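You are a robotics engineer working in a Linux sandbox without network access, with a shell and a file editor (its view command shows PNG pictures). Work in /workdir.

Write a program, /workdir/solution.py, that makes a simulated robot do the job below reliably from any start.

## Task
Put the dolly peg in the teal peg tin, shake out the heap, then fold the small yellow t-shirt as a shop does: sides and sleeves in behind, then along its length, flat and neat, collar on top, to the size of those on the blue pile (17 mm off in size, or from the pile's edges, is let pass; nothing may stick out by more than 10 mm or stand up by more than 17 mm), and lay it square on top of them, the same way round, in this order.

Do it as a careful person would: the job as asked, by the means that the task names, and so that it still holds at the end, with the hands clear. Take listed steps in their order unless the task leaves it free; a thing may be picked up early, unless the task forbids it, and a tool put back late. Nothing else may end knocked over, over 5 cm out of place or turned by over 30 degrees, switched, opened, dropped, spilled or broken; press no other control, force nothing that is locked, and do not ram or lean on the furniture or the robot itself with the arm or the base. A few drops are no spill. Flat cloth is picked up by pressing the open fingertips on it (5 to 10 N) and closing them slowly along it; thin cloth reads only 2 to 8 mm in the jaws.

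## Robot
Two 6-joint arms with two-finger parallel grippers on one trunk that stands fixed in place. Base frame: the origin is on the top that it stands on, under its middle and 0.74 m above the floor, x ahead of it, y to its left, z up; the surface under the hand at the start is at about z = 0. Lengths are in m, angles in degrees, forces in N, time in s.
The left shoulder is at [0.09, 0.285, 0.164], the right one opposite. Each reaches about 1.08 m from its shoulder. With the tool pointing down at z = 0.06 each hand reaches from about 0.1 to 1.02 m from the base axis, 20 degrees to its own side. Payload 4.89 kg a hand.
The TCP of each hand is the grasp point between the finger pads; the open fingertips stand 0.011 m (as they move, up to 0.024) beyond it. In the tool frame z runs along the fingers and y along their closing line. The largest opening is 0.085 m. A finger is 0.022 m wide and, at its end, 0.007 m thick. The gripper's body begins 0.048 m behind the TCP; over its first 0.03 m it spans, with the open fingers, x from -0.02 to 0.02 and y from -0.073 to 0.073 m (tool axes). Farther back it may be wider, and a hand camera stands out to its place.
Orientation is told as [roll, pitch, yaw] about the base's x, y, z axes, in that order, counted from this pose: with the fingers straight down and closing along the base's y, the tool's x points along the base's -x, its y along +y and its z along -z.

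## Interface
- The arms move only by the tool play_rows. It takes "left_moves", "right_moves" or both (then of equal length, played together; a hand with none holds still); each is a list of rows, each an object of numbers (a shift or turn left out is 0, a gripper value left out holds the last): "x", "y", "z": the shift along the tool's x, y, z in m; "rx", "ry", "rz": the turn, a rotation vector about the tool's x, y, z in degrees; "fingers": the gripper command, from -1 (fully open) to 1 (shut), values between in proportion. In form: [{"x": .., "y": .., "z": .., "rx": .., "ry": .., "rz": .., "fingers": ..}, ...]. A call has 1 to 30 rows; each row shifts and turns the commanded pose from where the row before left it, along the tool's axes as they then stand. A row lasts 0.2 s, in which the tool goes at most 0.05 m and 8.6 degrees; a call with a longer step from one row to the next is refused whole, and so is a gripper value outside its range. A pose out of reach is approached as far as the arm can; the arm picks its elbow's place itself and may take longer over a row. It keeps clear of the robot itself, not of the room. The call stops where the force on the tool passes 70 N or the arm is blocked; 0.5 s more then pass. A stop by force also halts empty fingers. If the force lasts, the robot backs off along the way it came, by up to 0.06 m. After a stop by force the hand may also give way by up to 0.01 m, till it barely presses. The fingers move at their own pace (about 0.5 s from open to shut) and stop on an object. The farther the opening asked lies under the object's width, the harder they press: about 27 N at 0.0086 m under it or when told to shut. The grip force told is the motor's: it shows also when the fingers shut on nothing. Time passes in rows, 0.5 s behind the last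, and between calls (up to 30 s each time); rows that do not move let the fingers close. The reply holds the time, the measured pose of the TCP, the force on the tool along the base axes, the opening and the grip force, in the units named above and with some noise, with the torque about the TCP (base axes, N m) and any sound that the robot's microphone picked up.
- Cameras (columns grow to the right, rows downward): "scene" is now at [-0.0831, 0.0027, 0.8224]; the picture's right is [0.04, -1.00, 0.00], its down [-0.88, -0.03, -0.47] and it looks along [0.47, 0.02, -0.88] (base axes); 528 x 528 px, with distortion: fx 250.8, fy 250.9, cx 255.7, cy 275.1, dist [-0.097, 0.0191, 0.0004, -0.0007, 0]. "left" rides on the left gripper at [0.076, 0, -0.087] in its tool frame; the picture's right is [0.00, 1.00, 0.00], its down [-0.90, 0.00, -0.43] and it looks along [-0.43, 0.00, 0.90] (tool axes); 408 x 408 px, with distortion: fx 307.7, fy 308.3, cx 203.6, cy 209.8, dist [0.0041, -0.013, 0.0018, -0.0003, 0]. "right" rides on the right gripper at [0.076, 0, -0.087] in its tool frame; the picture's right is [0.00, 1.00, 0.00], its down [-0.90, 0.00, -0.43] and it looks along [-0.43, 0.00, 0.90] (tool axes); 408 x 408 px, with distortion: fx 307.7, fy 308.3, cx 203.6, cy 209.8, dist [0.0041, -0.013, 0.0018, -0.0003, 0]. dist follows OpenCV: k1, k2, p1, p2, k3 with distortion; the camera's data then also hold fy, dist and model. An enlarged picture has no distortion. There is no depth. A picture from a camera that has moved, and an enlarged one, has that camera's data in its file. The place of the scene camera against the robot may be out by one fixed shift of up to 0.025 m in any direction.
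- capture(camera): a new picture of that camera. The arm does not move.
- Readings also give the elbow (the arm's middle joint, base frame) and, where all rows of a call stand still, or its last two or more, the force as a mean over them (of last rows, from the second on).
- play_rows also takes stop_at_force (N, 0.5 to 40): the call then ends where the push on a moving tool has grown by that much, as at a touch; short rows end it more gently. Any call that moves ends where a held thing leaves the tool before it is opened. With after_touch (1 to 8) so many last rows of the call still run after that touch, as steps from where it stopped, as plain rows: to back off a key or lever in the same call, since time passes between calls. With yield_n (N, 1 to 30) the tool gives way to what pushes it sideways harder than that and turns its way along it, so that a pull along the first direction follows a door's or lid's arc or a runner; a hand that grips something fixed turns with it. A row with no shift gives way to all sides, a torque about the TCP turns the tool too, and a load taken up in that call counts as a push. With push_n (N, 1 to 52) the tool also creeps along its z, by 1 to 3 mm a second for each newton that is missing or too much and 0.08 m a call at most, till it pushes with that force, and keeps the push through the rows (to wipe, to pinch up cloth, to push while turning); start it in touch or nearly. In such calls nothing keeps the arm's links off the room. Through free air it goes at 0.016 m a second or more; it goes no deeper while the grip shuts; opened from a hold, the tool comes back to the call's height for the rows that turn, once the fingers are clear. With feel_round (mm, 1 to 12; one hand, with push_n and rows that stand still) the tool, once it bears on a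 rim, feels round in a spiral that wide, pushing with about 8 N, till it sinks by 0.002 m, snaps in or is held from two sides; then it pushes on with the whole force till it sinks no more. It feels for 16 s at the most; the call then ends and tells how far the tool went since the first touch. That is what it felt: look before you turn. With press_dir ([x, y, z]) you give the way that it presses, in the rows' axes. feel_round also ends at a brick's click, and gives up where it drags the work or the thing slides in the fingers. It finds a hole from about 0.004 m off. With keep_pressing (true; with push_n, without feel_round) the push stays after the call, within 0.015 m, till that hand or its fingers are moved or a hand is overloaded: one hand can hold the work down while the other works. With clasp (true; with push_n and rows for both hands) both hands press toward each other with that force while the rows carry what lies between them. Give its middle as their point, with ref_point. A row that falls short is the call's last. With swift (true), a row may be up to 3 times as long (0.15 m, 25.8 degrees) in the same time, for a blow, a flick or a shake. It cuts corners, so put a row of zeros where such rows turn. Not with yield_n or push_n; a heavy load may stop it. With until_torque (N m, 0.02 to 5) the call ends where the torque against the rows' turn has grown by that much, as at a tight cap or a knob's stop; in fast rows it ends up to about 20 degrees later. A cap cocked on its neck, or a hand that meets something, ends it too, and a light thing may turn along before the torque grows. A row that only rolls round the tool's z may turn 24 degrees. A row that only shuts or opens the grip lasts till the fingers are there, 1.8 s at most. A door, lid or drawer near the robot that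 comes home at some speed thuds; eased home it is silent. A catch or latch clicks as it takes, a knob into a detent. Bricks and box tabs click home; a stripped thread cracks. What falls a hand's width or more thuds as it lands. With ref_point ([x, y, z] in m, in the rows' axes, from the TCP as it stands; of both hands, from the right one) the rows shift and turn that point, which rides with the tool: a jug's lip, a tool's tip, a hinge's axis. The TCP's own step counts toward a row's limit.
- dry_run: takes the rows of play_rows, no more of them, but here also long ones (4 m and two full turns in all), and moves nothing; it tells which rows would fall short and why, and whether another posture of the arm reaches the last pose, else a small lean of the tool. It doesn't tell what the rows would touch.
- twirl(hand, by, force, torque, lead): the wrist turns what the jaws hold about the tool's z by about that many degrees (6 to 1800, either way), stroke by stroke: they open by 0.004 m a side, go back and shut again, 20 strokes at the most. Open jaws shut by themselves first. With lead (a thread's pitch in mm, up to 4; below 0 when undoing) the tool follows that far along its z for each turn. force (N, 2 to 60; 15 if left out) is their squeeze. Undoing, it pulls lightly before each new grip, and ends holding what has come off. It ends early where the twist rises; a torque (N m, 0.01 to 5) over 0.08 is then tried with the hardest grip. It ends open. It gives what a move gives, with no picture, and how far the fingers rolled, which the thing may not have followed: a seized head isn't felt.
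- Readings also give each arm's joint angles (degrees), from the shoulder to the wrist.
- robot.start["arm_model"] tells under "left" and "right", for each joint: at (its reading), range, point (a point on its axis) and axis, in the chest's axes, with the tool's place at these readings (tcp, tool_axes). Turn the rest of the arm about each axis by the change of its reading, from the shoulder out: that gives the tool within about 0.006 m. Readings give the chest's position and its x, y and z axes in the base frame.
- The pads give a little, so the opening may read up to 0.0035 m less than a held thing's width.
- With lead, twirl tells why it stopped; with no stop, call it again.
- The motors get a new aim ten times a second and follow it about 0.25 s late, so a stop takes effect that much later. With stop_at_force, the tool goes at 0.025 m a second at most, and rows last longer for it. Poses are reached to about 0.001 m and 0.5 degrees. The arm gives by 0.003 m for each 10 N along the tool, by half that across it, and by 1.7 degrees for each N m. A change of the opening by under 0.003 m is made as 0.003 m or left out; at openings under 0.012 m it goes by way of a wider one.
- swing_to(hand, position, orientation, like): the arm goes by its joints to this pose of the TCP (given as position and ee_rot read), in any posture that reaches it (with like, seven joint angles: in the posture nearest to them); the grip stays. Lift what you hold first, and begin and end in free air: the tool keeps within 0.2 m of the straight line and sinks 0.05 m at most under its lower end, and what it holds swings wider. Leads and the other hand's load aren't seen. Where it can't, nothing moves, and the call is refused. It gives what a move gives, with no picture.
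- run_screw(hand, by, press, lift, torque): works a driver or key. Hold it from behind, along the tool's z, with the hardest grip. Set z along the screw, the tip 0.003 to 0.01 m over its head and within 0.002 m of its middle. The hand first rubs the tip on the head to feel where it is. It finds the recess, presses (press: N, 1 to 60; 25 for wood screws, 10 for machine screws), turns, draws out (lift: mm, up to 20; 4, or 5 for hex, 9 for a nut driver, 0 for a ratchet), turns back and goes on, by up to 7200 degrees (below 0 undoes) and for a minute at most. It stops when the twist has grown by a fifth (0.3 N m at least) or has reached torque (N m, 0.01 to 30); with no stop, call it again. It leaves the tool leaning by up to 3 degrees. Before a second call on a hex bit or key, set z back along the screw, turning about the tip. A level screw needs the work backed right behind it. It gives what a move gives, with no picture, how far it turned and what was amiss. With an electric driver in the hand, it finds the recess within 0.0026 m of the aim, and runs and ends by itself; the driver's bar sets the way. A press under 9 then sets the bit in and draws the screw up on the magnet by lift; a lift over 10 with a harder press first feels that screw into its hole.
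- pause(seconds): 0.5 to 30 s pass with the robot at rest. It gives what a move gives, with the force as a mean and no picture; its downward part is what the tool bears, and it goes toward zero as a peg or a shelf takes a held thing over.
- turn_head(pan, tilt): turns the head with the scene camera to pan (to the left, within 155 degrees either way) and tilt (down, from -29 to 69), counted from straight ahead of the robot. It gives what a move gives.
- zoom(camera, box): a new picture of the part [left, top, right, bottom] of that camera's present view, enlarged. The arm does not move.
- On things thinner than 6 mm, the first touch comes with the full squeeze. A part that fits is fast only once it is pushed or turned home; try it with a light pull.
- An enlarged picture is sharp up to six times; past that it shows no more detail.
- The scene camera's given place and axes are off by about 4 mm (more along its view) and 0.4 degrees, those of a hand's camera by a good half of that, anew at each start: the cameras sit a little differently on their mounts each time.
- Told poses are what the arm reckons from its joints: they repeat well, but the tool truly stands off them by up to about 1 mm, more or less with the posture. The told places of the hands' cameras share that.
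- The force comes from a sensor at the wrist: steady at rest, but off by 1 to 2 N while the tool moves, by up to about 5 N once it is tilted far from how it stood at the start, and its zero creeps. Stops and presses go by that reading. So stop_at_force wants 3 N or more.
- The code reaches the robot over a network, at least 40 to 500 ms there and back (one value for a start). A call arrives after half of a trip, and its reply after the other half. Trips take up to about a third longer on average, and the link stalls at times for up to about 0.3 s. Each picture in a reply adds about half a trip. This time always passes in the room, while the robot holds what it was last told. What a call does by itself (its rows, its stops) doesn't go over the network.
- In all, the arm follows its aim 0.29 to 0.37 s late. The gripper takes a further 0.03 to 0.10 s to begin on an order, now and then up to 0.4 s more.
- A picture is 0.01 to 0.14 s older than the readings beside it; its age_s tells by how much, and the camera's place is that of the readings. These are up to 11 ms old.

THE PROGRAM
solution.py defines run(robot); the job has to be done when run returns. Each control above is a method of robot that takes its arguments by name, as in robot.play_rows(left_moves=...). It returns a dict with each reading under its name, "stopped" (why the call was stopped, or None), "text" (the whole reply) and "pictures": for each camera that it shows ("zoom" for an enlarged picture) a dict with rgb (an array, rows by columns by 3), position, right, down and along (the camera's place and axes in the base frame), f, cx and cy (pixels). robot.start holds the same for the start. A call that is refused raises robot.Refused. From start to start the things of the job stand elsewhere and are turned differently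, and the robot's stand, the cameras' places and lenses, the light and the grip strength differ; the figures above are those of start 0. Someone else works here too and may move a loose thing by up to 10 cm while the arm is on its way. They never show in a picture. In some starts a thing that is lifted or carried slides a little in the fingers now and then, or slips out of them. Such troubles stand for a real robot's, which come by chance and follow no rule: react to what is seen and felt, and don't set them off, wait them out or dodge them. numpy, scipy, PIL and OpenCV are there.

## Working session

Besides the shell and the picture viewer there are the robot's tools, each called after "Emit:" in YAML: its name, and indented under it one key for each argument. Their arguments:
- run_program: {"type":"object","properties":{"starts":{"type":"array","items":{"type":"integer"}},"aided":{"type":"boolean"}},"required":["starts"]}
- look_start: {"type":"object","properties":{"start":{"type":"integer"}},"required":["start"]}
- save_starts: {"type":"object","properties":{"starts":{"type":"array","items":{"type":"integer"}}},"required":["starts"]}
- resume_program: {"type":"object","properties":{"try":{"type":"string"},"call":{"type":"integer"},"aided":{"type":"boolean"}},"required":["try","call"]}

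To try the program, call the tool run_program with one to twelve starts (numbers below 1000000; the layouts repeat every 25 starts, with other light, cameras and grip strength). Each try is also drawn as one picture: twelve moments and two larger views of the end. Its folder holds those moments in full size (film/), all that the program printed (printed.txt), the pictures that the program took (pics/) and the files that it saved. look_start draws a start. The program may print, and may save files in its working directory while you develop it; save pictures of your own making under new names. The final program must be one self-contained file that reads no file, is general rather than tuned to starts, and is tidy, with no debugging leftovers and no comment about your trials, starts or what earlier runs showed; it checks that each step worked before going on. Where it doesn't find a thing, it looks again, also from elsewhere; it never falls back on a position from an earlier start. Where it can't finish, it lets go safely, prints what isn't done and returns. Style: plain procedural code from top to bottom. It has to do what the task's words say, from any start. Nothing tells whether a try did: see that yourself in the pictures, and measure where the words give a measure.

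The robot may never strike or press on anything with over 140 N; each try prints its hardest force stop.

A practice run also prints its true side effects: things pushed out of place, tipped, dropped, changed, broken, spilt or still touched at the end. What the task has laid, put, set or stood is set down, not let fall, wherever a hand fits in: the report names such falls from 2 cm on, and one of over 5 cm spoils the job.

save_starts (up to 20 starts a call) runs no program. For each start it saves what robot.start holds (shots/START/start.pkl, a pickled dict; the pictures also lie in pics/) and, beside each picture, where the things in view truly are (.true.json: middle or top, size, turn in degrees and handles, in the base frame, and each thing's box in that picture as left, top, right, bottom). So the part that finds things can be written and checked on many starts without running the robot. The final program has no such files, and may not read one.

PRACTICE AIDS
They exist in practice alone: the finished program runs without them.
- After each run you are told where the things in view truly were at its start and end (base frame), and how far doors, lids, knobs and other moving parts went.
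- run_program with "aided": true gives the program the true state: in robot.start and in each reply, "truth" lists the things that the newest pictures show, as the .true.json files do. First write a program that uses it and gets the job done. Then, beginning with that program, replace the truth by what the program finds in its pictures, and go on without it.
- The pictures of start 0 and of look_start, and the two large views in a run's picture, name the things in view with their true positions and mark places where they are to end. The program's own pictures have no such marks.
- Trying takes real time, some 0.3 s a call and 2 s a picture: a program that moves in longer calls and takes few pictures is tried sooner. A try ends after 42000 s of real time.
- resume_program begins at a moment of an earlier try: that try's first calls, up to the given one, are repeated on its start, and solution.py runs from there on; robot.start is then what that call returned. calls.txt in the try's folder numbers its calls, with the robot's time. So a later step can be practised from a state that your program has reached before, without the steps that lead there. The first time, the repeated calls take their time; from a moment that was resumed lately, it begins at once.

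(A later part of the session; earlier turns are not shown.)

```bash
cd /workdir && cat vm.py tl.py && cat p5_peg.py && ls runs | tail -30 && ls runs/025_start15 runs/025_start12 runs/025_start22
```

```text
import sys,glob,cv2,numpy as np
# vm.py run regex scale [starts]   one row per start of the kept pictures whose name matches
import re
run,pat,sc=sys.argv[1],sys.argv[2],float(sys.argv[3])
num=lambda d:int(d.split('start')[-1].split('_')[0])
ds=sorted(glob.glob(f'runs/{run}_*'),key=num)
if len(sys.argv)>4: ds=[d for d in ds if str(num(d)) in sys.argv[4:]]
rows=[]
for d in ds:
    ims=[]
    for f in sorted(glob.glob(f'{d}/[vsz][0-9]*.png'),key=lambda f:int(re.findall(r'\d+',f.split('/')[-1])[0])):
        if not re.search(pat,f.split('/')[-1]): continue
        im=cv2.imread(f)
        if im.shape[:2]==(680,950): im=im[95:495,255:715] if 'end' not in f and 'pile' not in f else im[330:580,470:720]
        s=sc*400/im.shape[0]
        im=cv2.resize(im,None,fx=s,fy=s,interpolation=cv2.INTER_AREA if s<1 else cv2.INTER_CUBIC)[:int(sc*400)]
        cv2.putText(im,str(num(d))+' '+f.split('/')[-1][1:-4],(3,12),0,0.45,(0,0,255),1); ims.append(im)
    if ims: rows.append(ims)
lines=[[]]
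for ims in rows:
    if lines[-1] and sum(i.shape[1] for i in lines[-1]+ims)>1990: lines.append([])
    for im in ims:
        if sum(i.shape[1] for i in lines[-1])+im.shape[1]>1990: lines.append([])
        lines[-1].append(im)
lines=[np.hstack(l) for l in lines if l]; W=max(l.shape[1] for l in lines)
out=np.vstack([np.pad(l,((0,0),(0,W-l.shape[1]),(0,0))) for l in lines]); cv2.imwrite('tmp/a.png',out); print(out.shape)
import sys,glob,re
num=lambda d:int(d.split('start')[-1].split('_')[0])
for d in sorted(glob.glob(f'runs/{sys.argv[1]}_*'),key=num):
    if len(sys.argv)>2 and str(num(d)) not in sys.argv[2:]: continue
    t=0; out=[]
    for l in open(d+'/log.txt'):
        m=re.match(r'\s+t=([\d.]+)',l)
        if m:
            t=float(m[1])
            if 'stopped' in l and 'as was asked' not in l: out.append('[STOP@%d %s]'%(t,l[l.index('stopped'):][11:70]))
        elif l.startswith('=='): out.append('%s@%d'%(l.split()[1],t))
        elif l.startswith(('TROUBLE','FAILED','REDO')): out.append('[%s]'%l.strip()[:50])
        elif l.startswith('SEEN'): out.append('<%s %s>'%(l.split()[1],l.split()[3]))
        elif l.startswith('GRIP'): out.append('g'+'/'.join('%d'%round(1e4*float(x)) for x in re.findall(r', ([\d.]+)\)[,\]]',l)))
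        elif l.startswith('splay'): out.append('s%s,h%s'%(l.split()[1],l.split()[3]))
        elif l.startswith('{'): out.append(re.sub(r"[' ]",'',l.strip()))
    print(num(d),' '.join(out))


# ---------------------------------------------------------------- the peg

PEG_LENGTH, PEG_WIDTH = 0.099, 0.016
TIN_SIZE, TIN_HEIGHT = np.array([0.075, 0.135]), 0.04
TIN = rim(TIN_SIZE / 2 * [(1, 1), (-1, 1), (-1, -1), (1, -1)])
NEAR_VIEWS = (((0.06, -0.13), 0.4, -10), ((0.08, -0.06), 0.42, -22), ((0.06, -0.2), 0.4, -10), ((0.2, -0.2), 0.55, 0))


def patches(mask, least):
    """The places of the cells of each patch of the mask that has at least that area."""
    labels, _ = ndimage.label(mask)
    return [to_xy(np.argwhere(labels == 1 + k)) for k in np.nonzero(np.bincount(labels.ravel())[1:] * CELL ** 2 > least)[0]]


def wood_patches(pic, z, brightness, least):
    bg, gr, light = ratios(top_view(pic, z))
    wood = ndimage.binary_opening((bg < 0.87) & (bg > 0.5) & (gr < 1.0) & (light > brightness))
    return patches(ndimage.binary_closing(wood, iterations=2), least)


def teal_places(pic):
    bg, gr, light = ratios(top_view(pic, 0.7 * TIN_HEIGHT))
    teal = ndimage.binary_opening((gr > 1.4) & (bg < 1.12) & (bg > 0.75) & (light > 0.05), iterations=2)
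    return np.vstack(patches(teal, 0.0004) + [np.zeros((0, 2))])


def find_peg(pic):
    """Middle and direction of the peg; its size in the picture tells whether it lies on the table or on something."""
    for brightness in (0.4, 0.55, 0.7):
        found = []
        for z, doubt in ((PEG_WIDTH / 2, 0), (PILE_TOP + PEG_WIDTH / 2, 0.006)):
            for points in wood_patches(pic, z, brightness, 0.0007):
                middle, size, angle = cv2.minAreaRect(points.astype(np.float32))
                miss = np.sort(size) + CELL - [PEG_WIDTH, PEG_LENGTH]
                if np.abs(miss).max() < 0.01 and len(points) * CELL ** 2 > 0.65 * size[0] * size[1]:
                    found.append((abs(miss[1]) + doubt, np.r_[middle, z], angle + 90 * (size[1] > size[0])))
        if found:
            return min(found, key=lambda f: f[0])[1:]
    return None


def find_tin(pic):
    """Pose of the tin: its middle and the direction of its length that points to the robot's left."""
    teal = teal_places(pic)
    if len(teal) * CELL ** 2 < 0.004:
        return None
    pose, good = find_pose(TIN, rim(cv2.convexHull(teal.astype(np.float32))[:, 0].astype(float)), np.ones(len(TIN[0])))
    say('   tin', pose.round(3), good.mean().round(2))
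    return np.r_[pose[:2], pose[2] % 180] if good.mean() > 0.5 else None


def share_within(tin, points, margin):
    return (np.abs(on_shirt(tin, points)) < TIN_SIZE / 2 + margin).all(1).mean() if len(points) else 0


def look_for_peg(robot):
    """The tin and the peg; no peg, if it lies in the tin."""
    for view in NEAR_VIEWS:
        travel(robot, {'right': viewpoint(*view)})
        pic = picture(robot, 'right')
        kept(pic, 'near')
        tin = find_tin(pic)
        if tin is None:
            continue
        if any(share_within(tin, points, 0) > 0.95 for points in wood_patches(pic, 0.012, 0.15, 0.0005)):
            return tin, None
        peg = find_peg(pic)
        if peg:
            return tin, peg
    raise Trouble('the peg or its tin is nowhere to be seen')


def carried(grip, rest):
    """The peg's way: out from the mast and the table's edge, and round."""
    out = varied(grip, [max(grip[0], rest[0]) + 0.04, (grip[1] + rest[1]) / 2], 0.11, width=0)
    return [varied(grip, z=0.1, width=0), out, varied(rest, z=0.1, width=0)]


def plan_for_peg(robot, peg, tin):
    """Stances that hold the peg level on the table and in the tin; the hand leans along it, clear of the robot."""
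    along = peg[1] + 180 * (heading(peg[1]) @ [1, -0.3] < 0)
    for pitch, offset in ((22, 0.012), (22, 0.02), (10, 0.02), (0, 0.022), (32, 0.026)):
        grips = [leaning(peg[0][:2] + offset * heading(yaw), peg[0][2] - 0.003 + 0.0002 * abs(roll), yaw, pitch, roll, 0.036)
                 for yaw in (along, along + 180) for roll in (0, 10, -10, 18)]
        rests = [leaning(tin[:2] + offset * heading(yaw), 0.009, yaw, pitch, roll, 0)
                 for yaw in (tin[2], tin[2] + 180) for roll in (0, 10, -10, 18)]
        for grip in grips:
            if in_reach(robot, {'right': [varied(grip, z=0.11), grip]}):
                for rest in rests:
                    if in_reach(robot, {'right': carried(grip, rest) + [rest]}):
                        say('PLAN', pitch, offset, grip.round(3).tolist(), rest.round(3).tolist())
                        return grip, rest, offset
    raise Trouble('the hand cannot reach the peg and the tin')


def holds_peg():
    return NOW['reply']['right_finger_force'] > 5 and 0.005 < opening('right') < PEG_WIDTH + 0.006


def take_peg(robot, peg, tin):
    """Follows the peg till it lies still under the hand, and grips it."""
    for attempt in range(3):
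        grip, rest, offset = plan_for_peg(robot, peg, tin)
        travel(robot, {'right': varied(grip, z=grip[2] + 0.1)})
        expected, peg = peg, find_peg(picture(robot, 'right'))
        say('hover', expected, peg)
        if not peg:
            break
        if np.linalg.norm(peg[0] - expected[0]) < 0.01 and abs(wrapped(2 * (peg[1] - expected[1]))) < 12:
            grip[:3] += peg[0] - expected[0]
            move(robot, {'right': [varied(grip, z=max(grip[2], TIN_HEIGHT) + 0.01)]})
            move(robot, {'right': [grip]}, stop_at_force=5)
            move(robot, {'right': [varied(standing('right'), width=0)]})
            if holds_peg():
                return grip, rest, offset
            break
    raise Trouble('the peg is not in the fingers')


def allow_for_slide(pic, rest, offset):
    """The stance shifted by as much as the end of the peg shows it to have slid in the fingers."""
    hand = standing('right')
    line = np.r_[hand[:2], bearing(-np.cross(tool_axes(hand)[:, 1], [0, 0, -1]))]
    uv = on_shirt(line, np.vstack(wood_patches(pic, hand[2] + 0.003, 0.15, 0.00004) + [np.zeros((0, 2))]))
    reach = uv[np.abs(uv[:, 0]) < 0.009, 1]
    slide = reach.max() - PEG_LENGTH / 2 - offset if len(reach) else 0
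    say('slide %.3f' % slide, line.round(3))
    return varied(rest, rest[:2] + np.clip(slide, -0.06, 0.025) * heading(line[2]))


def set_peg_down(robot, rest, anyway):
    """Lowers the peg till it is there or touches something, and lets it go if it is there."""
    move(robot, {'right': [varied(rest, z=0.07, width=0)]})
    move(robot, {'right': [varied(rest, width=0)]}, stop_at_force=3)
    free = varied(standing('right'), width=0.028)
    if anyway or free[2] < rest[2] + 0.01:
        move(robot, {'right': [free, free, varied(free, z=0.11)]}, step=0.025)


def carry_peg(robot, tin, grip, rest, offset):
    """Lays the held peg in the tin; where the tin has gone or the peg does not go in, it is laid back."""
    move(robot, {'right': carried(grip, rest)}, step=0.03)
    pic = picture(robot, 'right')
    kept(pic, 'overtin')
    if share_within(tin, teal_places(pic), 0.012) > 0.93:
        set_peg_down(robot, allow_for_slide(pic, rest, offset), False)
    if holds_peg():
        move(robot, {'right': [varied(standing('right'), z=0.1)] + carried(grip, rest)[1::-1]}, step=0.03)
        set_peg_down(robot, allow_for_slide(picture(robot, 'right'), grip, offset), True)


def put_peg_away(robot):
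    for attempt in range(7):
        tin, peg = look_for_peg(robot)
        if not peg:
            return
        try:
            carry_peg(robot, tin, *take_peg(robot, peg, tin))
        except Trouble as e:
            say('TROUBLE', e)
            if holds_peg():
                set_peg_down(robot, varied(standing('right'), z=0.006), True)
    raise Trouble('the peg is not in the tin')
023_start0
023_start10
023_start13
023_start15
023_start17
023_start19
023_start2
023_start21
023_start23
023_start4
023_start5
023_start8
024_start0
024_start11
024_start19
024_start2
024_start4
024_start9
025_start12
025_start13
025_start14
025_start15
025_start16
025_start17
025_start18
025_start19
025_start20
025_start21
025_start22
025_start23
runs/025_start12:
calls.txt
d02_near.pkl
d04_overtin.pkl
d06_near.pkl
d08_fit.pkl
d11_fit.pkl
d14_fit.pkl
d17_open.pkl
d21_once.pkl
d24_strip.pkl
d25_stripB.pkl
d28_packet.pkl
d29_packetB.pkl
d31_fit.pkl
d34_fit.pkl
film
film.png
log.txt
pics
printed.txt
s12_hang.png
s18_hang.png
solution.py
v07_fit.png
v09_trail.png
v10_fit.png
v13_fit.png
v15_open.png
v19_once.png
v22_strip.png
v26_packet.png
v30_fit.png
v32_trail.png
v33_fit.png
v35_trail.png
z01_near.png
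z03_overtin.png
z05_near.png
z16_open.png
z20_once.png
z23_strip.png
z27_packet.png

runs/025_start15:
calls.txt
d02_near.pkl
d04_overtin.pkl
d06_near.pkl
d08_fit.pkl
d11_fit.pkl
d14_fit.pkl
d17_fit.pkl
d20_open.pkl
d24_once.pkl
d27_strip.pkl
d28_stripB.pkl
d31_packet.pkl
d32_packetB.pkl
d36_end.pkl
d37_endB.pkl
film
film.png
log.txt
pics
printed.txt
s12_hang.png
s15_hang.png
s21_hang.png
s33_carry.png
solution.py
v07_fit.png
v09_trail.png
v10_fit.png
v13_fit.png
v16_fit.png
v18_open.png
v22_once.png
v25_strip.png
v29_packet.png
v34_end.png
z01_near.png
z03_overtin.png
z05_near.png
z19_open.png
z23_once.png
z26_strip.png
z30_packet.png
z35_end.png

runs/025_start22:
calls.txt
d02_near.pkl
d04_overtin.pkl
d06_near.pkl
d08_fit.pkl
d11_fit.pkl
d14_fit.pkl
d17_fit.pkl
d20_open.pkl
d23_fit.pkl
d26_fit.pkl
d29_fit.pkl
d32_open.pkl
d36_once.pkl
d39_strip.pkl
d40_stripB.pkl
d43_packet.pkl
d44_packetB.pkl
film
film.png
log.txt
pics
printed.txt
s12_hang.png
s15_hang.png
s21_hang.png
s27_hang.png
s33_hang.png
solution.py
v07_fit.png
v09_trail.png
v10_fit.png
v13_fit.png
v16_fit.png
v18_open.png
v22_fit.png
v24_trail.png
v25_fit.png
v28_fit.png
v30_open.png
v34_once.png
v37_strip.png
v41_packet.png
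z01_near.png
z03_overtin.png
z05_near.png
z19_open.png
z31_open.png
z35_once.png
z38_strip.png
z42_packet.png
```

```bash
cd /workdir && python3 tl.py 025 && cat mock.py tmp/t.py
```

```text
12 {w:0.046,early:0.004,pitch:1,pat:0,cap:330} hoist@24 spread@56 g44 g36 open@104 g36/36 <open 0.68> first@138 g32/36 <once 0.64> second@161 s0,h0 g24/24 <strip 0.71> hem@181 s6,h0 g36/48 pile@218 <packet 0.85> [FAILED the hands cannot reach all the way to the p] hoist@224 spread@252 g44 g36 spread@298 g36 g32 [FAILED late]
13 {w:0.04,early:0.004,pitch:1,pat:1,cap:330} [TROUBLE the peg is not in the fingers] hoist@42 spread@71 g41 g49 spread@118 g29 g64 spread@166 g49 g41 spread@212 g35 g35 spread@262 g35 g43 spread@309 g43 g35 [FAILED late]
14 {w:0.046,early:0.004,pitch:1,pat:1,cap:330} hoist@26 spread@59 g35 g40 spread@110 g40 g35 spread@153 g35 g32 open@199 g35/29 <open 0.62> first@228 g40/40 [STOP@251 row 19 (right hand): the force on the tool passed its limit] [TROUBLE stopped in row 19 (right hand): the force ] spread@257 g35 g40 open@301 g40/35 open@328 g35/32 [TROUBLE a pose was out of reach] [FAILED late]
15 {w:0.046,early:0.004,pitch:0.7,pat:0,cap:330} hoist@24 spread@52 g35 g24 open@96 g28/35 open@133 g28/35 <open 0.72> first@164 g32/46 <once 0.48> second@191 s0,h0 g24/28 <strip 0.68> hem@210 s6,h0 g28/32 pile@247 <packet 0.69> s3,h26 g0/59 g18 g63 <end 0.59>
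16 {w:0.046,early:0.004,pitch:1,pat:0,cap:330} hoist@28 spread@60 g45 g32 open@106 g35/35 open@139 g32/32 <open 0.69> first@175 g45/35 [STOP@195 row 19 (right hand): the force on the tool passed its limit] [TROUBLE stopped in row 19 (right hand): the force ] open@201 g32/32 [TROUBLE a pose was out of reach] hoist@229 g32 spread@268 g40 g48 open@313 g35/35 [FAILED late]
17 {w:0.046,early:0.004,pitch:0.7,pat:1,cap:330} hoist@27 spread@60 g48 g35 spread@107 g35 g32 spread@152 g35 g45 spread@197 g35 [STOP@229 row 3 (left hand): the held thing left the tool; the comman] [STOP@230 row 1 (left hand): the held thing left the tool; the comman] [TROUBLE stopped in row 1 (left hand): the held thi] hoist@232 g32 spread@273 g29 [STOP@297 row 13 (left hand): the force on the tool passed its limit ] [TROUBLE stopped in row 13 (left hand): the force o] hoist@299 g29 spread@342 g35 g32 [FAILED late]
18 {w:0.046,early:0.004,pitch:0.7,pat:0,cap:330} hoist@31 spread@66 g40 g32 open@114 g40/36 [TROUBLE a pose was out of reach] hoist@140 g40 spread@182 g43 g36 open@233 g36/36 [TROUBLE a pose was out of reach] hoist@268 g36 spread@309 g43 g36 [FAILED late]
19 {w:0.046,early:0.012,pitch:0.7,pat:0,cap:330} hoist@28 spread@62 g40 g32 spread@113 g36 g36 open@161 g36/32 open@189 g36/36 [TROUBLE a pose was out of reach] hoist@211 g40 spread@255 g44 g32 open@303 g36/40 [FAILED late]
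20 {w:0.046,early:0.012,pitch:0.7,pat:0,cap:330} hoist@25 spread@53 g36 g36 open@103 g40/36 open@129 g32/32 <open 0.70> first@157 g32/40 [STOP@179 row 19 (right hand): the force on the tool passed its limit] [TROUBLE stopped in row 19 (right hand): the force ] spread@186 g40 g36 open@232 g36/32 open@259 g32/32 <open 0.69> first@286 g40/36 [STOP@305 row 19 (right hand): the force on the tool passed its limit] [TROUBLE stopped in row 19 (right hand): the force ] open@311 g36/32 [TROUBLE a pose was out of reach] [FAILED late]
21 {w:0.046,early:0.004,pitch:1,pat:1,cap:330} hoist@26 spread@59 g32 g36 open@108 g32/36 open@137 g36/32 <open 0.65> first@170 g43/43 [STOP@194 row 19 (right hand): the force on the tool passed its limit] [TROUBLE stopped in row 19 (right hand): the force ] open@200 g36/36 [TROUBLE a pose was out of reach] hoist@227 g36 spread@269 g40 g32 open@314 g29/40 [FAILED late]
22 {w:0.046,early:0.012,pitch:1,pat:0,cap:330} hoist@37 spread@71 g40 g36 open@126 g36/36 open@155 g40/32 <open 0.63> first@191 g40/43 [STOP@213 row 19 (right hand): the force on the tool passed its limit] [TROUBLE stopped in row 19 (right hand): the force ] spread@220 g43 g36 open@266 g29/36 <open 0.65> first@303 g40/49 <once 0.64> second@333 s0,h0 g23/29 <strip 0.69> hem@361 s6,h0 g40/36 pile@397 <packet 0.70> s3,h26 g23/72 g29 g29 [FAILED the fingers do not get hold of the cloth]
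23 {w:0.046,early:0.012,pitch:1,pat:1,cap:330} hoist@26 spread@59 g41 g32 spread@109 g32 g43 open@152 g32/28 open@180 g32/36 <open 0.69> first@213 g36/41 [STOP@236 row 19 (right hand): the force on the tool passed its limit] [TROUBLE stopped in row 19 (right hand): the force ] spread@243 g41 g41 open@293 g36/36 open@321 g36/41 [FAILED late]
"""Kinematics-only stand-in: checks reach and row limits, draws scripted top views."""
import numpy as np, cv2, pickle, sys
from scipy.spatial.transform import Rotation as Rot
R0=np.diag([-1.,1,-1])
def arm(hand,p,R):
    s=1 if hand=='left' else -1
    W=p-0.242*R[:,2]-np.array([0.06,0.42*s,0.164])
    rho=np.hypot(W[0],W[1])
    if rho<0.135: return None
    a=np.arctan2(W[1],W[0])+s*np.arcsin(0.127/rho)
    u=np.array([np.cos(a),np.sin(a),0]); n=np.array([-u[1],u[0],0])
    ax=np.cross(R[:,2],n); ax/=np.linalg.norm(ax)
    P=W-0.1*ax
    return np.hypot(P@u,P[2]), np.degrees(a)
class Mock:
    class Refused(Exception): pass
    def __init__(s,k,maps):
        s.start=pickle.load(open(f'shots/{k}/start.pkl','rb'))
        import json
        s.truth=json.load(open(f'shots/{k}/pics/000_scene.true.json'))['things']; s.start['truth']=s.truth
        s.p={h:np.array(s.start[h+'_position']) for h in ('left','right')}
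        s.R={h:R0.copy() for h in s.p}; s.w={h:0.085 for h in s.p}; s.t=0; s.maps=maps; s.i=0; s.bad=0
    def reply(s,**kw):
        r=dict(stopped=None,text='',time_s=s.t,pictures={},truth=s.truth)
        for h in s.p:
            r[h+'_position']=[round(float(v),4) for v in s.p[h]]; r[h+'_ee_rot']=list(map(float,Rot.from_matrix(s.R[h]@R0).as_euler('xyz',degrees=True)))
            r[h+'_grip_width']=max(s.w[h],0.005); r[h+'_ft_force']=[0,0,0]; r[h+'_finger_force']=25.
        r.update(kw); return r
    def play_rows(s,left_moves=None,right_moves=None,**kw):
        rows={h:v for h,v in (('left',left_moves),('right',right_moves)) if v}
        n={len(v) for v in rows.values()}; assert len(n)==1 and max(n)<=30,n
        k=3 if kw.get('swift') else 1; opened=False; worst={}
        for i in range(max(n)):
            for h,v in rows.items():
                r=v[i]; assert all(type(x) in (float,int) for x in r.values()),r
                d=np.array([r.get(c,0) for c in 'xyz']); w=np.array([r.get('r'+c,0) for c in 'xyz'])
                assert np.linalg.norm(d)<=0.05*k+1e-9 and np.linalg.norm(w)<=(24 if abs(w[0])+abs(w[1])<1e-9 else 8.6*k)+1e-9,r
                s.p[h]=s.p[h]+s.R[h]@d; s.R[h]=s.R[h]@Rot.from_rotvec(w,degrees=True).as_matrix()
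                if 'fingers' in r:
                    new=(1-r['fingers'])/2*0.085; opened|=s.w[h]<0.002 and new>0.01; s.w[h]=new
                a=arm(h,s.p[h],s.R[h])
                if a is None or a[0]>0.81 or a[0]<0.13: worst[h]=('REACH',h,s.p[h].round(3),a)
                elif abs((np.degrees(np.arctan2(-s.R[h][1,0],-s.R[h][0,0]))-a[1]+180)%360-180)>165 and s.R[h][2,2]<-0.6: worst[h+'j']=('J6',h,s.p[h].round(3),a)
            Wl,Wr=(s.p[h]-0.242*s.R[h][:,2] for h in ('left','right'))
            if (Wl-Wr)[1]<0.1 and np.linalg.norm((Wl-Wr)[:2])<0.22 or (Wl-Wr)[1]<-0.1: worst['x']=('ARMS',s.p['left'].round(2),s.p['right'].round(2))
        for v in worst.values(): print('!!',round(s.t,1),*v); s.bad+=1
        s.t+=0.2*max(n)+0.8; s.i+=opened
        return s.reply()
    def dry_run(s,**kw): return dict(text='every row is in reach',stopped=None,pictures={})
    def pause(s,seconds): s.t+=seconds; return s.reply()
    def turn_head(s,**kw): return s.reply()
    def cam(s,c):
        if c=='scene': return dict(s.start['pictures']['scene'])
        R=s.R[c]
        return dict(position=s.p[c]+R@[0.076,0,-0.087],right=R@[0,1,0],down=R@[-0.9025,0,-0.4307],along=R@[-0.4307,0,0.9025],f=307.7,cx=203.6,cy=209.8)
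    def draw(s,p,n=408):
        v,u=np.mgrid[0:n,0:n]; d=p['along']+((u-p['cx'])/p['f'])[...,None]*p['right']+((v-p['cy'])/p['f'])[...,None]*p['down']
        X=p['position']+d*(-p['position'][2]/np.minimum(d[...,2],-1e-3))[...,None]
        m=s.maps[min(s.i,len(s.maps)-1)]
        p['rgb']=cv2.remap(m,((X[...,1]+0.75)/0.0015).astype('f4'),((X[...,0]+0.12)/0.0015).astype('f4'),1); return p
    def capture(s,camera):
        p=s.cam(camera); return s.reply(pictures={camera:p if camera=='scene' and s.i==0 else s.draw(p,528 if camera=='scene' else 408)})
    def zoom(s,camera,box):
        p=s.cam(camera); n=528 if camera=='scene' else 408; k=n/(box[2]-box[0]); p.pop('dist',None); p.pop('fy',None)
        p.update(f=p['f']*k,cx=(p['cx']-box[0])*k,cy=(p['cy']-box[1])*k); return s.reply(pictures={'zoom':s.draw(p,n)})
def poly_map(poly):
    m=np.full((680,950,3),200,np.uint8)
    cv2.fillPoly(m,[((np.array(poly)-[-0.12,-0.75])/0.0015)[:,::-1].astype(np.int32)],(210,160,60)); return m
def saved(f): return np.ascontiguousarray(cv2.imread(f)[::-1,::-1,::-1])
import sys,os; sys.path.insert(0,'/workdir'); os.chdir('/workdir')
from mock import *
import solution as S
os.chdir('tmp')
def scene(poly):
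    m=poly_map(poly); m[566:]=40
    cv2.fillPoly(m,[((np.array([(0.11,-0.3),(0.34,-0.3),(0.34,-0.1),(0.11,-0.1)])-[-0.12,-0.75])/0.0015)[:,::-1].astype(np.int32)],(90,130,190))
    cv2.fillPoly(m,[((np.array([(0.35,0.28),(0.6,0.28),(0.6,0.5),(0.35,0.5)])-[-0.12,-0.75])/0.0015)[:,::-1].astype(np.int32)],(150,125,90))
    return m
T=S.SHIRT[0]; P=np.array([0.41,0.2,110])
def clip(P,lo,hi,vmax=1): return S.on_table(P,np.c_[np.clip(T[:,0],lo,hi),np.minimum(T[:,1],vmax)])
def after(name,f):
    g=getattr(S,name)
    def h(robot,*a):
        r=g(robot,*a); robot.maps=[f(r,a)]; return r
    setattr(S,name,h)
if hasattr(S,'job'):
    after('hoist',lambda r,a:scene([(0.5,-0.27),(0.45,0.0),(0.6,0.02)]))
    after('spread_by_corners',lambda r,a:saved('../runs/010_start2/v03_c.png'))
    after('lay_open',lambda r,a:scene(clip(r[0],*sorted((r[1]*.153,-r[1])))))
    after('fold_first_side',lambda r,a:scene(S.on_table(r[0],S.FOLDED_ONCE[r[1]][0])))
    after('fold_second_side',lambda r,a:scene(S.on_table(a[0],S.STRIP[0])))
    after('fold_hem_up',lambda r,a:scene(S.on_table(a[0],S.PACKET[0])))
    S.front_shows=lambda *a: True
    S.put_peg_away=lambda r:None
    S.find_pile=lambda r:np.array([0.33,-0.22,2.])
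    after('lay_on_pile',lambda r,a:scene(S.on_table(a[2],S.PACKET[0])))
os.chdir('..')
for k in map(int,sys.argv[1:]):
    S.NOW['aim']={}
    M=Mock(k,[scene([(0.5,-0.27),(0.45,0.0),(0.6,0.02)])]); os.chdir('tmp'); S.run(M); os.chdir('..'); print(k,M.t,M.bad)
```

```bash
cd /workdir && python3 vm.py 025 '^(z.*(open|once|strip|packet|end)|s.*carry)' 0.82 12 15 22
```

```text
(984, 1968, 3)
```

View /workdir/tmp/a.png

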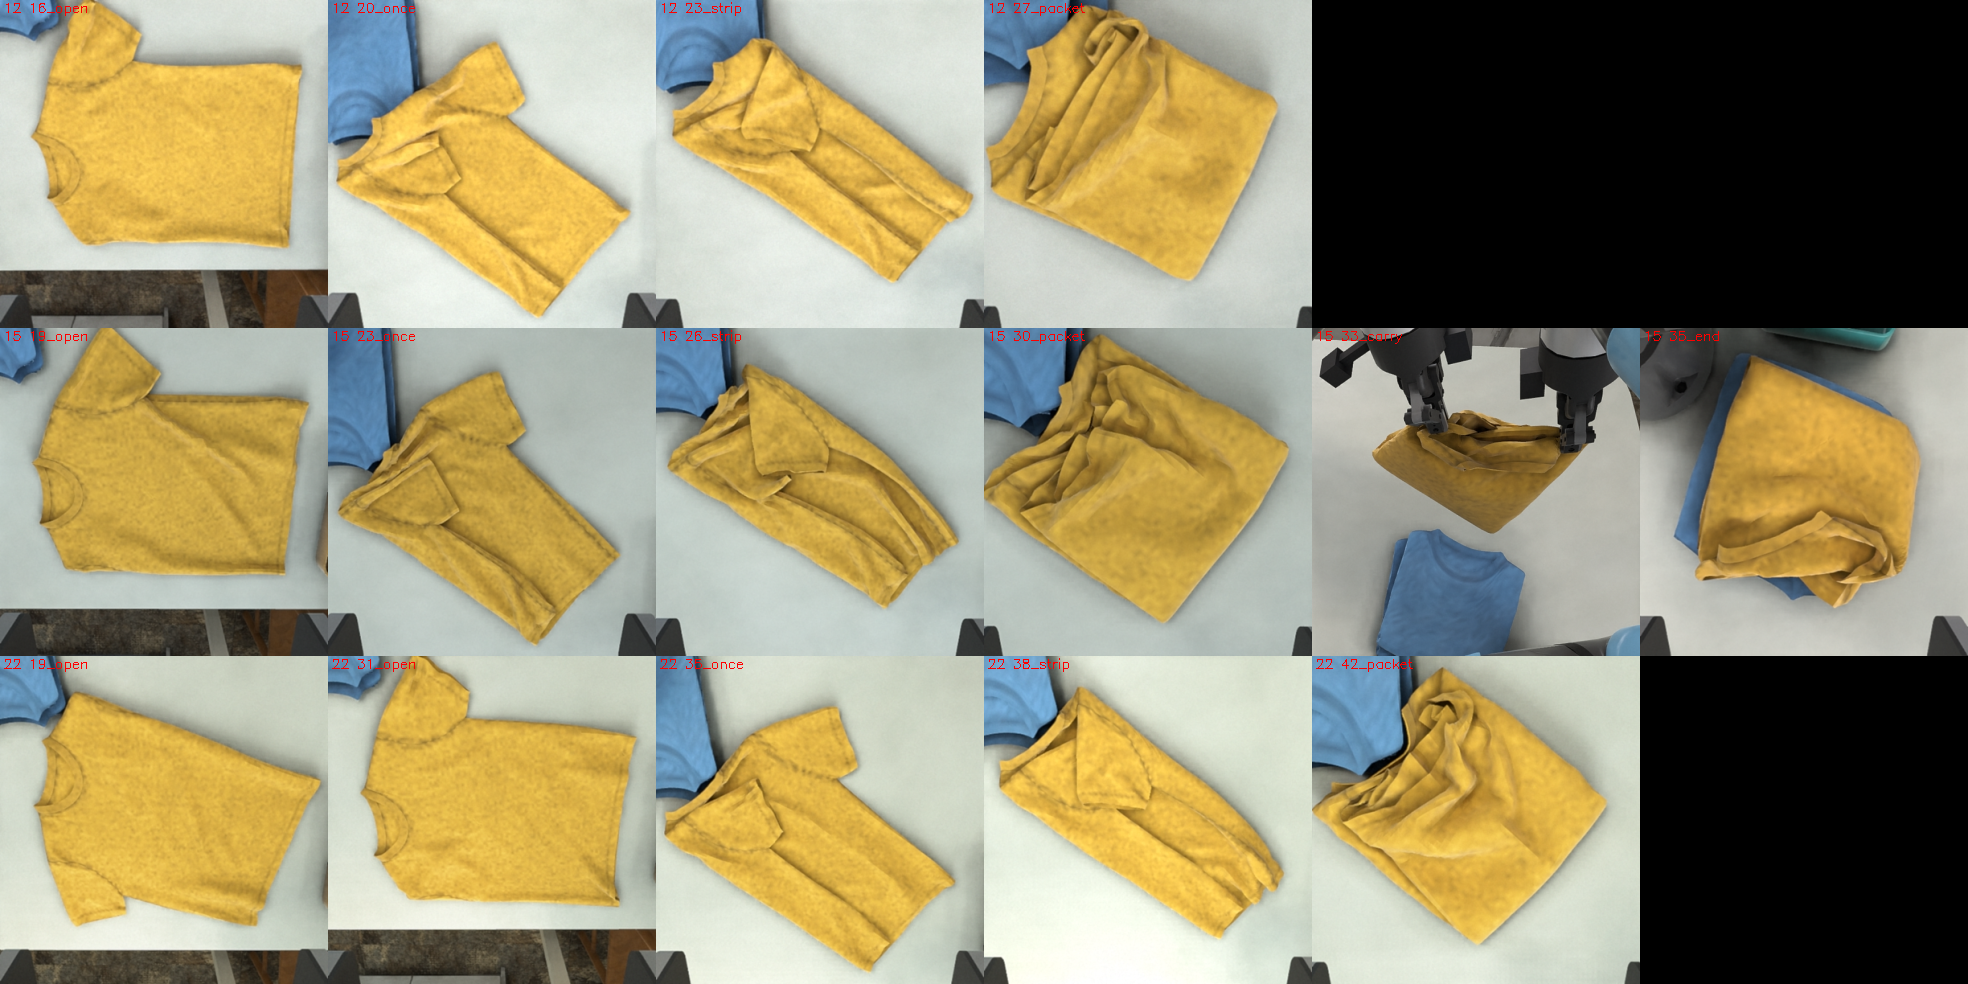

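```bash
cd /workdir && python3 vm.py 021 '^(z.*(once|strip|packet|end))' 0.6; ls old/v21; sed -n '/^def fold_over/,/^def lay_on_pile/p' old/v21/p4_cloth.py; grep -A14 '== hem' runs/025_start12/log.txt | cut -c1-260
```

```text
(960, 1920, 3)
dev.py
e.py
p1_motion.py
p2_sight.py
p3_shirt.py
p4_cloth.py
p5_peg.py
pegrun.py
def fold_over(robot, edges, goals, inward, width, gap, thickness, landing):
    """Takes two places on the cloth's edge from outside and carries them over to their goals.

    The outer fingers begin a gap beyond the edge; the thickness is the cloth's there, the landing its height at the goals."""
    to_left = left_first(*edges)
    line = bearing(inward) + 90 * np.sign(wrapped(bearing(edges[0] - edges[1]) - bearing(inward))) * (1 if to_left else -1)
    tilt = np.degrees(thickness / width) + VAR['tilt']
    for splay in (0, 10, 18, 26) if np.linalg.norm(edges[0] - edges[1]) > 0.2 else (10, 18, 26, 32):
        ways = {}
        for hand, (edge, goal) in shared_out(list(zip(edges, goals)), to_left).items():
            start, end = edge + (width - gap) * inward, goal - (width - gap) * inward
            radius = np.linalg.norm(end - start) / 2
            arc = ((0, 0, tilt), (0.05, 0.25 * radius + 0.008, tilt), (0.5, 0.85 * radius + landing / 2, 0),
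                   (0.9, 0.25 * radius + landing + 0.006, -25), (1, landing + 0.008, -25))
            ways[hand] = stroked([end_of(bar(start + part * (end - start), z, line, lean * inward, splay), hand, 0) for part, z, lean in arc], inward)
        ways = turned(ways, easy_turns(ways))
        if all_in_reach(robot, ways):
            break
    else:
        raise Trouble('the hands cannot reach all the way through the fold')
    pinch(robot, {hand: (varied(way[0], width=width), inward) for hand, way in ways.items()}, thickness=thickness)
    move(robot, {hand: way[1:3] for hand, way in ways.items()}, step=0.03)
    snap(robot, 'top')
    put_down(robot, {hand: way[3:] for hand, way in ways.items()}, 0.03)


def edges_of(pose, mask, levels, axis=1):
    """Least and greatest u of the cloth at each level of v; with axis 0 the other way round."""
    uv = on_shirt(pose, outline(mask))
    found = [uv[np.abs(uv[:, axis] - level) < 0.004, 1 - axis] for level in levels]
    return np.array([(f.min(), f.max()) if len(f) else (np.nan, np.nan) for f in found])


def fold_second_side(robot, pose, mask, side):
    """Folds the open side over by its sleeve and its hem's corner, to the pile's width from the first fold."""
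    levels = np.arange(0.05, 0.41, 0.02)
    first = np.polyfit(levels, edges_of(pose, mask, levels)[:, int(side < 0)], 1)
    uv = on_shirt(pose, outline(mask))
    corner = on_shirt(pose, hem_corner(pose, mask, side))
    hem = corner[1] - 0.016
    spots = np.array([uv[np.argmax(side * uv[:, 0])], (edges_of(pose, mask, [hem])[0, int(side > 0)], hem)])
    creases = np.polyval(first, spots[:, 1]) + side * (FOLDED_WIDTH - np.array([0.004, 0.01]))
    goals = np.c_[2 * creases - spots[:, 0] + side * 0.004, spots[:, 1]]
    say('spots', spots.round(3).tolist(), 'goals', goals.round(3).tolist())
    fold_over(robot, on_table(pose, spots), on_table(pose, goals), -side * frame_of(pose)[0], 0.026, VAR['gap2'], 0.003, 0.006)


def fold_hem_up(robot, pose, mask):
    """Folds the strip along its length: the hem goes to just below the shoulders."""
    sides = edges_of(pose, mask, [LENGTH - 0.03])[0]
    across = sides + [0.02, -0.02]
    middle = edges_of(pose, mask, [0.05, 0.07, 0.09]).mean()
    spots = np.c_[across, edges_of(pose, mask, across, 0)[:, 1]]
    goals = np.c_[across - across.mean() + middle, [VAR['hem_v']] * 2]
    say('spots', spots.round(3).tolist(), 'goals', goals.round(3).tolist())
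    fold_over(robot, on_table(pose, spots), on_table(pose, goals), -frame_of(pose)[1], VAR['w3'], VAR['gap3'], 0.005, 0.01)


def lay_on_pile(robot, pose, mask, pile):
== hem
spots [[-0.074, 0.424], [0.07, 0.44]] goals [[-0.073, 0.028], [0.071, 0.028]]
   dry: every row is in reach
splay 6 heel 0
  t=187.2 l [0.5049, 0.1957, 0.0322] [-8, -6, -35] w=0.0340 F=[-0.3, -0.7, 0.6] r [0.6184, 0.0967, 0.0307] [9, -6, 144] w=0.0344 F=[1.0, -0.6, -0.3] 
  t=194.4 l [0.494, 0.1812, 0.0281] [-8, -6, -34] w=0.0036 F=[0.3, 0.2, 6.5] r [0.6039, 0.0828, 0.0269] [8, -6, 144] w=0.0052 F=[2.0, -0.7, 7.4] 
  t=195.3 l [0.492, 0.1821, 0.0323] [-8, -6, -34] w=0.0036 F=[0.5, -0.4, 0.1] r [0.605, 0.083, 0.0321] [8, -6, 144] w=0.0048 F=[0.7, -0.4, -0.4] 
GRIP 0 0.0027 [('left', np.float64(0.034), 0.0036), ('right', np.float64(0.034), 0.0048)]
  t=199.6 l [0.2807, -0.1164, 0.0459] [26, -6, -38] w=0.0032 F=[4.0, 4.2, 19.3] r [0.4016, -0.2019, 0.0404] [-25, -5, 147] w=0.0048 F=[0.4, -0.4, 1.1] 
  t=201.9 l [0.2637, -0.1372, 0.0762] [0, -6, -37] w=0.0300 F=[0.6, -0.1, -0.9] r [0.3869, -0.2237, 0.0836] [0, -6, 146] w=0.0296 F=[0.5, -0.7, -0.1] 
  t=206.6 l [0.4222, 0.4796, 0.2734] [0, 0, 0] w=0.0848 F=[0.0, -0.5, -0.7] r [0.27, -0.2086, 0.3763] [0, 15, 0] w=0.0852 F=[1.5, -1.0, -0.8] 
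   TRUTH {'centre': [0.364, -0.111, 0.014], 'corners': [[0.244, -0.162, 0.031], [0.399, -0.259, 0.01], [0.493, -0.064, 0.012], [0.325, 0.012, 0.006]], 'top_z': 0.05, 'own_corners': [[0.273, -0.156, 0.043], [0.351, -0.201, 0.019], [0.312, -0.122, 0.014], [0.366
  t=212.4 l [0.4199, 0.4802, 0.2731] [0, 0, 0] w=0.0848 F=[0.2, -0.5, -0.4] r [0.1267, -0.2443, 0.3159] [0, 15, -180] w=0.0852 F=[0.7, 0.8, -0.1] 
   TRUTH {'centre': [0.364, -0.111, 0.014], 'corners': [[0.244, -0.162, 0.031], [0.399, -0.259, 0.01], [0.493, -0.064, 0.012], [0.325, 0.012, 0.006]], 'top_z': 0.05, 'own_corners': [[0.273, -0.156, 0.043], [0.351, -0.201, 0.019], [0.312, -0.122, 0.014], [0.366
  t=218.4 l [0.4199, 0.4803, 0.2732] [0, 0, 0] w=0.0848 F=[0.1, -0.3, -0.5] r [0.2283, -0.2443, 0.3165] [0, 15, 0] w=0.0852 F=[0.6, -1.3, -0.1] 
```

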